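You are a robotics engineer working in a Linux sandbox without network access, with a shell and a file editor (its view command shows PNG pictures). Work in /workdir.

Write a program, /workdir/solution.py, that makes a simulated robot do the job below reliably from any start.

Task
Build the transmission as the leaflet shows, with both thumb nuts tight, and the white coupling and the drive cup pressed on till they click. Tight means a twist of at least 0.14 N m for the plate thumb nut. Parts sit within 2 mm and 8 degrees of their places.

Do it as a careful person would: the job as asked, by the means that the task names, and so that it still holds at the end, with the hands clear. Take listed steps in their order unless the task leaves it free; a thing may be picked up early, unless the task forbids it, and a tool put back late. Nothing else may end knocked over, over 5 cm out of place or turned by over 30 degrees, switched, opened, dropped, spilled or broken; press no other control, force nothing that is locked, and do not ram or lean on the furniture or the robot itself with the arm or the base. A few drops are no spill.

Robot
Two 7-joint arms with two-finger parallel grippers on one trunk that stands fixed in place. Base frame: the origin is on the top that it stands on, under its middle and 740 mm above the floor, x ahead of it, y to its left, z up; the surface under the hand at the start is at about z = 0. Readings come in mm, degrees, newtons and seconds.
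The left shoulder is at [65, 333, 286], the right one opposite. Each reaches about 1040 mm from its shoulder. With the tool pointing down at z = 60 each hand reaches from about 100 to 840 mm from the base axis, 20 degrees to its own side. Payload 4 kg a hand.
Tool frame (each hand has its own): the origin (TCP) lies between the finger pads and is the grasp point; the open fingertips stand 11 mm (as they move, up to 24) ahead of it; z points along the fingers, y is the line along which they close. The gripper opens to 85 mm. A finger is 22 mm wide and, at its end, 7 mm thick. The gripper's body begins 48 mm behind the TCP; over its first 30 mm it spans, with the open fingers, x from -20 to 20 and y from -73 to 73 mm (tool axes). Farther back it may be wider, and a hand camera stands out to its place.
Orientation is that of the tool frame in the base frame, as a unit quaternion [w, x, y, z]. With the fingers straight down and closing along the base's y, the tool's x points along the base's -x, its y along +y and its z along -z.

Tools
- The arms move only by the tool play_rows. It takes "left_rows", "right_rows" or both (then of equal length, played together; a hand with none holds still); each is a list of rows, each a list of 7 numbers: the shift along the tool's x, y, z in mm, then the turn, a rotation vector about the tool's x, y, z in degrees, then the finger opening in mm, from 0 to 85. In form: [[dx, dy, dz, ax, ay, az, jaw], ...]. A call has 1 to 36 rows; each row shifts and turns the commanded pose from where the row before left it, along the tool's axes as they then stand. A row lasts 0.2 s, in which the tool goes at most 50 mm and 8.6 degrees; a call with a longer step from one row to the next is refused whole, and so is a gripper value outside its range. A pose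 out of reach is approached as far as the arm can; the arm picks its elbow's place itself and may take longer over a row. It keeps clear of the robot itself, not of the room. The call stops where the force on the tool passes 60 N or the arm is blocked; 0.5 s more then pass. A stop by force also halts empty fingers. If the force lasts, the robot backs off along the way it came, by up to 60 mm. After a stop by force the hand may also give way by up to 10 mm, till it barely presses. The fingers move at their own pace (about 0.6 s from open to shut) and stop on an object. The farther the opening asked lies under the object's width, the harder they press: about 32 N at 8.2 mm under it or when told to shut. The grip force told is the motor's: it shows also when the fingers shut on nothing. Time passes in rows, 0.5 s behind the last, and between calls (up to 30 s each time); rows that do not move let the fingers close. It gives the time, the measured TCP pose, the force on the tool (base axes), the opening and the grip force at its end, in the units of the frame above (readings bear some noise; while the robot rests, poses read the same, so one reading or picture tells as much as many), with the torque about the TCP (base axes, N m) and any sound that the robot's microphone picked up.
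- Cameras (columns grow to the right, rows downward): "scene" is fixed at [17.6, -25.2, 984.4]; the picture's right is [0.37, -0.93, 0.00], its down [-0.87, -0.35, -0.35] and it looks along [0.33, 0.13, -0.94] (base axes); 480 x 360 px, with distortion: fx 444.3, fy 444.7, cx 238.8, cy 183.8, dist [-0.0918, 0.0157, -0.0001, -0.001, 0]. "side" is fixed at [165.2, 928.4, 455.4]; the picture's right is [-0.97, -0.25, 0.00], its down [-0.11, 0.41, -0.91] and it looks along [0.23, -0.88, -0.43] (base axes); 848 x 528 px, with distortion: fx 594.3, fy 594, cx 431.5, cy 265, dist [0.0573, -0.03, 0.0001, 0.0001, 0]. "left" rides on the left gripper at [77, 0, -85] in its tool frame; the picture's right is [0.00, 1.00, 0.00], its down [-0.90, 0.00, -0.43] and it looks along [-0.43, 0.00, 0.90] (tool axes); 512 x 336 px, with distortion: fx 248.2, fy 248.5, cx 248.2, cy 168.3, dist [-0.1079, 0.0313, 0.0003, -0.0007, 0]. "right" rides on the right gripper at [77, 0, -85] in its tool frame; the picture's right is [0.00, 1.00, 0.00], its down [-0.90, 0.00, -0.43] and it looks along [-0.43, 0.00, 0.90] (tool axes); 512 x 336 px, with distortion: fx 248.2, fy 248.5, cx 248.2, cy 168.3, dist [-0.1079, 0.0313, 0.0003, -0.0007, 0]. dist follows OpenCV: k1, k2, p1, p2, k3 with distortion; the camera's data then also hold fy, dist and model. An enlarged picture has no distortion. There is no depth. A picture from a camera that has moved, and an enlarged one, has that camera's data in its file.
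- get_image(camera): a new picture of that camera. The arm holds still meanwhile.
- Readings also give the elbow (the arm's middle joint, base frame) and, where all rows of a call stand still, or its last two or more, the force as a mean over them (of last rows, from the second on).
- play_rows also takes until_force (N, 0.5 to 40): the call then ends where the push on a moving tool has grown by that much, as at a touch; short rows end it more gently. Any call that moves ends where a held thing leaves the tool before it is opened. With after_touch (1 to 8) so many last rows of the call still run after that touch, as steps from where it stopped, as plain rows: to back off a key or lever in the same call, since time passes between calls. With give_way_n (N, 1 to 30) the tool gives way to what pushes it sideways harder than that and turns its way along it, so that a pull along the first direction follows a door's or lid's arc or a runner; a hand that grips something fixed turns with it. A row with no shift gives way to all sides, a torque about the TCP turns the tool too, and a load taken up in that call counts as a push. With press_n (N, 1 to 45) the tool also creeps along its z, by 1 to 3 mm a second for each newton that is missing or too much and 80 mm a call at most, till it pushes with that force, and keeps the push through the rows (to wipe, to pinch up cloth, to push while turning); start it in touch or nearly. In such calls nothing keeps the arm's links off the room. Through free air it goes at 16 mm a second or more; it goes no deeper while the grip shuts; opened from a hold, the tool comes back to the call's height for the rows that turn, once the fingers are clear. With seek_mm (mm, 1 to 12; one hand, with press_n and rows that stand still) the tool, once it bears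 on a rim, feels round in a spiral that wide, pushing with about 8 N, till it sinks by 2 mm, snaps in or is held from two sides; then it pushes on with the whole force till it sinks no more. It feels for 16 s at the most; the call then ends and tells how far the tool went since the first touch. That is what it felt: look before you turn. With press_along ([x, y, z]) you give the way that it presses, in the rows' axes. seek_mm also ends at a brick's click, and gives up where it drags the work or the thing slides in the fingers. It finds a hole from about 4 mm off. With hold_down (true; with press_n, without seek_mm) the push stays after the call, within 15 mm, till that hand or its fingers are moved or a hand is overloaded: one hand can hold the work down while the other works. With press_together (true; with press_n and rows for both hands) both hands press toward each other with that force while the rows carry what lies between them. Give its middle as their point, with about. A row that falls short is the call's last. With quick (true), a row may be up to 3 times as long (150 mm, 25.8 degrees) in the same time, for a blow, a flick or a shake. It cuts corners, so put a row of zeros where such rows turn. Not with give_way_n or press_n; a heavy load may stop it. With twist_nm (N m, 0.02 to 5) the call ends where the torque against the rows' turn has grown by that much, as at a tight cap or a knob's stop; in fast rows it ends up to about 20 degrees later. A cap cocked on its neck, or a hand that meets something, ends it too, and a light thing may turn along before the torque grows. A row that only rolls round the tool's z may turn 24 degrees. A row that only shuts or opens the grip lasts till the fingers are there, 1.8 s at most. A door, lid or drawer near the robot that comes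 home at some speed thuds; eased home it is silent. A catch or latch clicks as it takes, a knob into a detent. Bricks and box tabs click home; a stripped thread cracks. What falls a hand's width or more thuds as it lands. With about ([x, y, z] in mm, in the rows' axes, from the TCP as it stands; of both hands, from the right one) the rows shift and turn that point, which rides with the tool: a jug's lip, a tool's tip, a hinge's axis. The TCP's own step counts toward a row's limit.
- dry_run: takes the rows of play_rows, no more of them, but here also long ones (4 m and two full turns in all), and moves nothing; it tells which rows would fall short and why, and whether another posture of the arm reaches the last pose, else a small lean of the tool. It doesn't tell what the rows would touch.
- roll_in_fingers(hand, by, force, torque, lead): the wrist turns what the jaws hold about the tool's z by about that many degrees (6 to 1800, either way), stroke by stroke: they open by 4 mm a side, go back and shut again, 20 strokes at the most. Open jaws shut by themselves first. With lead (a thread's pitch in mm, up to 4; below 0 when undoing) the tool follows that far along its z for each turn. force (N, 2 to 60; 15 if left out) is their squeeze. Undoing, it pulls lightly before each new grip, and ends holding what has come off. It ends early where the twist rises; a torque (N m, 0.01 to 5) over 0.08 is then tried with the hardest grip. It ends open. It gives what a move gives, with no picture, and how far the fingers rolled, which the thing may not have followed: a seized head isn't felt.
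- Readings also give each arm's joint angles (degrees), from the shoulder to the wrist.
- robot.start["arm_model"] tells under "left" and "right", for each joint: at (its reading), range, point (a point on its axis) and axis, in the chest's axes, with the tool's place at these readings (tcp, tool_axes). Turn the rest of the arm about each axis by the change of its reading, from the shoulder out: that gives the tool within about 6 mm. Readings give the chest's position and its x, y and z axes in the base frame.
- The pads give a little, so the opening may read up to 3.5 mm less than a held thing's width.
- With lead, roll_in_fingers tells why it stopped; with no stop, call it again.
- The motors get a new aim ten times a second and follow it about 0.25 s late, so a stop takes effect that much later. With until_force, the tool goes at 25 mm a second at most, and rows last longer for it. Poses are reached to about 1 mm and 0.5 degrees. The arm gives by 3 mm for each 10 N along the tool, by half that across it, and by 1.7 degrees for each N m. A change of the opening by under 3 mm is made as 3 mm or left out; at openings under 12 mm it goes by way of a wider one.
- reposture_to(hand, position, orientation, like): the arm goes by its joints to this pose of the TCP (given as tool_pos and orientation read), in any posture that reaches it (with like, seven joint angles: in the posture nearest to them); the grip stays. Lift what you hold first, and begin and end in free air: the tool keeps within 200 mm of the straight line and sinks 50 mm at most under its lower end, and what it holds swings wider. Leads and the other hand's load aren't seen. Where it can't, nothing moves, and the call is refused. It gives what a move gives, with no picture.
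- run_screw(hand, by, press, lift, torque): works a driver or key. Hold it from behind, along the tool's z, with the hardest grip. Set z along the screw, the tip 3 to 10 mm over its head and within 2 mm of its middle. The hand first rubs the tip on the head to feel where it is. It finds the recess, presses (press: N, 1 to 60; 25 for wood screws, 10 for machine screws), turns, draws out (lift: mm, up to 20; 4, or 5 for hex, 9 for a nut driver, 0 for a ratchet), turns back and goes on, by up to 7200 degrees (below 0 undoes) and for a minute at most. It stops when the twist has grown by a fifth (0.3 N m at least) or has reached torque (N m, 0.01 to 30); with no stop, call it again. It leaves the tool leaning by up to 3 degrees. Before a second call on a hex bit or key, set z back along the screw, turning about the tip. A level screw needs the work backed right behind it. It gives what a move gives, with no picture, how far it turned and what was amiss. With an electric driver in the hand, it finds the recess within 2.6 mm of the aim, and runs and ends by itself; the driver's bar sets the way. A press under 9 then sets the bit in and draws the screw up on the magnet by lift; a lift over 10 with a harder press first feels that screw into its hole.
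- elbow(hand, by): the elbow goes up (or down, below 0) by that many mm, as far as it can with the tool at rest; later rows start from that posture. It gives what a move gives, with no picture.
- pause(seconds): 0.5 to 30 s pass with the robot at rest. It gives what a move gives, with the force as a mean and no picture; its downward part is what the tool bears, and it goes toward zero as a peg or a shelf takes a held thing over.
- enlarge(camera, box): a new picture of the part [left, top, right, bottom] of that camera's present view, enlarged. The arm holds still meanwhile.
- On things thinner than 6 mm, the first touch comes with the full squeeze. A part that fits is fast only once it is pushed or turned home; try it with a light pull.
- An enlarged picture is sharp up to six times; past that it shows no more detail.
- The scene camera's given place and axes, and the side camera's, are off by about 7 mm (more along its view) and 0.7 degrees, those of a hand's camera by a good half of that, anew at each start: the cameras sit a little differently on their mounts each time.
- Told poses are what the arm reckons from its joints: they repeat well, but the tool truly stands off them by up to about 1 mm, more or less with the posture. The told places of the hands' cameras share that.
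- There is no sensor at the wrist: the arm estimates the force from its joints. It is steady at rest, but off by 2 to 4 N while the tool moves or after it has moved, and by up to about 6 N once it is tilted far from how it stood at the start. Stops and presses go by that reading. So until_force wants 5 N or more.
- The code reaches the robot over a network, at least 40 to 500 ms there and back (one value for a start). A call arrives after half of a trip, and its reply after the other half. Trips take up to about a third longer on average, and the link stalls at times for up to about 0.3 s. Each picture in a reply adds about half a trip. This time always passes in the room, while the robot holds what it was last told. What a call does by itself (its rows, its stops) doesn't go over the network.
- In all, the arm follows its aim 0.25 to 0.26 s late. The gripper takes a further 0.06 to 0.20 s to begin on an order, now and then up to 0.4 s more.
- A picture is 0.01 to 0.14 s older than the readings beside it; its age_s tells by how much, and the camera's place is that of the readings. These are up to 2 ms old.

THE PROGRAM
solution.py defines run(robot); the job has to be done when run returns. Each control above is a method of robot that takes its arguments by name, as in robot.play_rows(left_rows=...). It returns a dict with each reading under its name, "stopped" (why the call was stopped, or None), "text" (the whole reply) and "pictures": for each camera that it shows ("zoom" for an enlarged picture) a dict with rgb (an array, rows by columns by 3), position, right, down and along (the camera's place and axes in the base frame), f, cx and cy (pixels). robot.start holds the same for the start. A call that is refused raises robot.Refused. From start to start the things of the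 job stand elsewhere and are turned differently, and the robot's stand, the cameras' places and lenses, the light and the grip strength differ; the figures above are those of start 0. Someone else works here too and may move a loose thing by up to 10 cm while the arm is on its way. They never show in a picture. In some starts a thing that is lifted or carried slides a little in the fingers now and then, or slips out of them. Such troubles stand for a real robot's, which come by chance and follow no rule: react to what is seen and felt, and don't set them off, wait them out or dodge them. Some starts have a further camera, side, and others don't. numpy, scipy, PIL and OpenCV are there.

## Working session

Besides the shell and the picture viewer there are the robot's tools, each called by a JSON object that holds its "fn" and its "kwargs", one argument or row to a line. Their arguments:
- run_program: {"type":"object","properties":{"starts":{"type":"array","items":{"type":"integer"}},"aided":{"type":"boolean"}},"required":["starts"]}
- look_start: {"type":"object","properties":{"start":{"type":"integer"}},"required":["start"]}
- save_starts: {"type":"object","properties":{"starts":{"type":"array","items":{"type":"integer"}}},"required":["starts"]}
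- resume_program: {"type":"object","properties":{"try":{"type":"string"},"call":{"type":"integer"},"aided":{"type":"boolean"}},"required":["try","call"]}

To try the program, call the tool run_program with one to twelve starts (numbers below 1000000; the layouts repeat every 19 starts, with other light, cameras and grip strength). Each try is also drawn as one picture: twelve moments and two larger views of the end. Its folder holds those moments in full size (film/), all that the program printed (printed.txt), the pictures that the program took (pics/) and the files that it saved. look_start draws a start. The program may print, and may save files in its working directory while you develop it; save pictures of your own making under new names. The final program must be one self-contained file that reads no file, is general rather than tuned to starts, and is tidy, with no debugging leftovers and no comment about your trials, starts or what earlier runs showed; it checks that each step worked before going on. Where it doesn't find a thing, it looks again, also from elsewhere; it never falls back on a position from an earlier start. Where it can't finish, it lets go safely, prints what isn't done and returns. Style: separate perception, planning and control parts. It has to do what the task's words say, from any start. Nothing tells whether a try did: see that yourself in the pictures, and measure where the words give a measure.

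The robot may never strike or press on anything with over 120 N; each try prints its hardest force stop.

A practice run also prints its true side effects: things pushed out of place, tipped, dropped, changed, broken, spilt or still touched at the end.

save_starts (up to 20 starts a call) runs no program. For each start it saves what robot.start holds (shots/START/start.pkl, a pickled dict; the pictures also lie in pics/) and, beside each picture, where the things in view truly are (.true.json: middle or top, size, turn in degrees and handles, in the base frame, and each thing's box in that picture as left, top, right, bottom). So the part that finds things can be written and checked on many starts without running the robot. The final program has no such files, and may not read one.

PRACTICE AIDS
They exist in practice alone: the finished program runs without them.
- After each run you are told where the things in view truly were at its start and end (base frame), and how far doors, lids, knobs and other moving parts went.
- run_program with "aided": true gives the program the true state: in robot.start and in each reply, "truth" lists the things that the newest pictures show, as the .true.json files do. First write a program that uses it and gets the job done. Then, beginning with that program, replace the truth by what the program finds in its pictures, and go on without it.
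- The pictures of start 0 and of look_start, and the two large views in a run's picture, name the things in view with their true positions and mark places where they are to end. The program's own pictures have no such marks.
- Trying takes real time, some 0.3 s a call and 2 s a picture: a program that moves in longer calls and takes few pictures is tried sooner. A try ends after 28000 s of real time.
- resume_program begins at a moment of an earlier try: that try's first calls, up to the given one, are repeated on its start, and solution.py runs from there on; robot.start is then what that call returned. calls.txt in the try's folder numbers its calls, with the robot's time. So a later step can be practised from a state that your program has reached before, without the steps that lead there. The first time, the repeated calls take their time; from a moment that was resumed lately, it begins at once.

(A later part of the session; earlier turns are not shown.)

{"fn": "resume_program", "kwargs": {
  "try": "014_start23",
  "call": 452,
  "aided": true
}}

```text
start 23: the program ran to its end; ended at 943 s after 21 calls; force stops 0; side effects: none; picture: runs/015_start23/film.png
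truly, at the start (base frame, mm): transmission base middle [283.0, 25.0, 35.0], turned -97.0 degrees; sealed bearing middle [246.0, 325.0, 18.0], turned -90.0 degrees; sealed bearing middle [246.0, 269.0, 18.0], turned -90.0 degrees; sealed bearing middle [246.0, 213.0, 18.0], turned -90.0 degrees; sealed bearing middle [194.0, 325.0, 18.0], turned -90.0 degrees; sealed bearing middle [194.0, 269.0, 18.0], turned -90.0 degrees; sealed bearing middle [194.0, 213.0, 18.0], turned -90.0 degrees; small gear middle [155.0, 77.0, 28.0], turned -36.0 degrees; idler gear middle [195.0, 419.0, 24.0], turned -93.0 degrees; large gear middle [333.0, 237.0, 35.0], turned 96.0 degrees; pillar sleeve middle [118.0, 123.0, 16.0], turned 43.0 degrees; pillar sleeve middle [507.0, 298.0, 16.0], turned 128.0 degrees; upper plate middle [348.0, -201.0, 19.0], turned -90.0 degrees; plate thumb nut middle [225.0, -292.0, 14.0], turned -27.0 degrees; plate thumb nut middle [236.0, -230.0, 14.0], turned 178.0 degrees; motor coupling middle [380.0, -36.0, 8.0], turned -107.0 degrees
truly, at the end (base frame, mm): transmission base middle [283.0, 26.0, 35.0], turned -98.0 degrees; sealed bearing middle [288.0, 65.0, 24.0], turned -106.0 degrees; sealed bearing middle [284.0, 36.0, 62.0], turned -106.0 degrees; sealed bearing middle [288.0, 65.0, 62.0], turned -107.0 degrees; sealed bearing middle [279.0, -3.0, 62.0], turned -120.0 degrees; sealed bearing middle [279.0, -3.0, 24.0], turned -105.0 degrees; sealed bearing middle [284.0, 36.0, 24.0], turned -103.0 degrees; small gear middle [288.0, 65.0, 46.0], turned -51.0 degrees; idler gear middle [284.0, 36.0, 42.0], turned -109.0 degrees; large gear middle [279.0, -3.0, 46.0], turned 80.0 degrees; pillar sleeve middle [293.0, 99.0, 39.0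], turned 12.0 degrees; pillar sleeve middle [273.0, -48.0, 40.0], turned 98.0 degrees; upper plate middle [283.0, 26.0, 59.0], turned -98.0 degrees; plate thumb nut middle [225.0, -292.0, 14.0], turned -27.0 degrees; plate thumb nut middle [293.0, 99.0, 69.0], turned 23.0 degrees; motor coupling middle [380.0, -36.0, 8.0], turned -107.0 degrees
kes': 3} [0.09, -0.11, 0.04] [('ion base', [283.0, 26.0, 35.0], -98.0), ('humb nut', [225.0, -292.0, 14.0], -27.0), ('humb nut', [293.0, 99.0, 69.0], 31.0)]
0.2 {'stopped': 'the twist at the wrist rose to the torque asked for', 't': 817.1, 'fingers rolled': 2.0, 'strokes': 2} [-0.09, 0.15, 0.21] [('ion base', [283.0, 26.0, 35.0], -98.0), ('humb nut', [225.0, -292.0, 14.0], -27.0), ('humb nut', [293.0, 99.0, 69.0], 28.0)]
0.25 {'stopped': 'the twist at the wrist rose to the torque asked for', 't': 828.5, 'fingers rolled': 1.0, 'strokes': 2} [-0.13, -0.04, 0.18] [('ion base', [283.0, 26.0, 35.0], -98.0), ('humb nut', [225.0, -292.0, 14.0], -27.0), ('humb nut', [293.0, 99.0, 69.0], 27.0)]
0.3 {'stopped': 'the twist at the wrist rose to the torque asked for', 't': 839.9, 'fingers rolled': 1.0, 'strokes': 2} [-0.03, 0.07, 0.05] [('ion base', [283.0, 26.0, 35.0], -98.0), ('humb nut', [225.0, -292.0, 14.0], -27.0), ('humb nut', [293.0, 99.0, 69.0], 27.0)]
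0.3 {'stopped': 'the twist at the wrist rose to the torque asked for', 't': 851.0, 'fingers rolled': 1.0, 'strokes': 2} [0.03, -0.21, 0.0] [('ion base', [283.0, 26.0, 35.0], -98.0), ('humb nut', [225.0, -292.0, 14.0], -27.0), ('humb nut', [293.0, 99.0, 69.0], 26.0)]
0.35 {'stopped': 'the twist at the wrist rose to the torque asked for', 't': 916.5, 'fingers rolled': 464.0, 'strokes': 8} [0.06, -0.15, 0.12] [('ion base', [283.0, 26.0, 35.0], -98.0), ('humb nut', [225.0, -292.0, 14.0], -27.0), ('humb nut', [293.0, 99.0, 69.0], 23.0)]
0.4 {'stopped': 'the grip shut on nothing', 't': 935.9, 'fingers rolled': 107.0, 'strokes': 2} [0.16, -0.16, 0.11] [('ion base', [283.0, 26.0, 35.0], -98.0), ('humb nut', [225.0, -292.0, 14.0], -27.0), ('humb nut', [293.0, 99.0, 69.0], 23.0)]
0.5 {'stopped': 'the jaws are shut, and hold nothing', 't': 938.2, 'fingers rolled': 0.0, 'strokes': 0} [0.14, -0.18, 0.11] [('ion base', [283.0, 26.0, 35.0], -98.0), ('humb nut', [225.0, -292.0, 14.0], -27.0), ('humb nut', [293.0, 99.0, 69.0], 23.0)]
0.6 {'stopped': 'the jaws are shut, and hold nothing', 't': 940.6, 'fingers rolled': 0.0, 'strokes': 0} [0.15, -0.16, 0.12] [('ion base', [283.0, 26.0, 35.0], -98.0), ('humb nut', [225.0, -292.0, 14.0], -27.0), ('humb nut', [293.0, 99.0, 69.0], 23.0)]
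0.8 {'stopped': 'the jaws are shut, and hold nothing', 't': 942.9, 'fingers rolled': 0.0, 'strokes': 0} [0.14, -0.16, 0.11] [('ion base', [283.0, 26.0, 35.0], -98.0), ('humb nut', [225.0, -292.0, 14.0], -27.0), ('humb nut', [293.0, 99.0, 69.0], 23.0)]
```

```bash
cd /workdir; head -c 1500 runs/015_start23/printed.txt; ls runs/015_start23 runs/015_start23/film
```

```text
[('ion base', [283.0, 26.0, 35.0], -98.0), ('humb nut', [225.0, -292.0, 14.0], -27.0), ('humb nut', [293.0, 99.0, 70.0], 112.0)]
0.2 {'stopped': 'the twist at the wrist rose to the torque asked for', 't': 805.8, 'fingers rolled': 72.0, 'strokes': 3} [0.09, -0.11, 0.04] [('ion base', [283.0, 26.0, 35.0], -98.0), ('humb nut', [225.0, -292.0, 14.0], -27.0), ('humb nut', [293.0, 99.0, 69.0], 31.0)]
0.2 {'stopped': 'the twist at the wrist rose to the torque asked for', 't': 817.1, 'fingers rolled': 2.0, 'strokes': 2} [-0.09, 0.15, 0.21] [('ion base', [283.0, 26.0, 35.0], -98.0), ('humb nut', [225.0, -292.0, 14.0], -27.0), ('humb nut', [293.0, 99.0, 69.0], 28.0)]
0.25 {'stopped': 'the twist at the wrist rose to the torque asked for', 't': 828.5, 'fingers rolled': 1.0, 'strokes': 2} [-0.13, -0.04, 0.18] [('ion base', [283.0, 26.0, 35.0], -98.0), ('humb nut', [225.0, -292.0, 14.0], -27.0), ('humb nut', [293.0, 99.0, 69.0], 27.0)]
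0.3 {'stopped': 'the twist at the wrist rose to the torque asked for', 't': 839.9, 'fingers rolled': 1.0, 'strokes': 2} [-0.03, 0.07, 0.05] [('ion base', [283.0, 26.0, 35.0], -98.0), ('humb nut', [225.0, -292.0, 14.0], -27.0), ('humb nut', [293.0, 99.0, 69.0], 27.0)]
0.3 {'stopped': 'the twist at the wrist rose to the torque asked for', 't': 851.0, 'fingers rolled': 1.0, 'strokes': 2} [0.03, -0.21, 0.0] [('ion base', [283.0, 26.0, 35.0], -98.0), ('humb nut', [225.0, -292.0, 14.0], -27.0), ('humb nut', [293.0, 99.0, 69.0], 26.0)]
0.35 {'stopped': 'the twist aruns/015_start23:
calls.txt
film
film.png
pics
printed.txt
solution.py

runs/015_start23/film:
00_0s.png
01_30s.png
02_55s.png
03_92s.png
04_161s.png
05_202s.png
06_282s.png
07_349s.png
08_432s.png
09_532s.png
10_713s.png
11_943s.png
```

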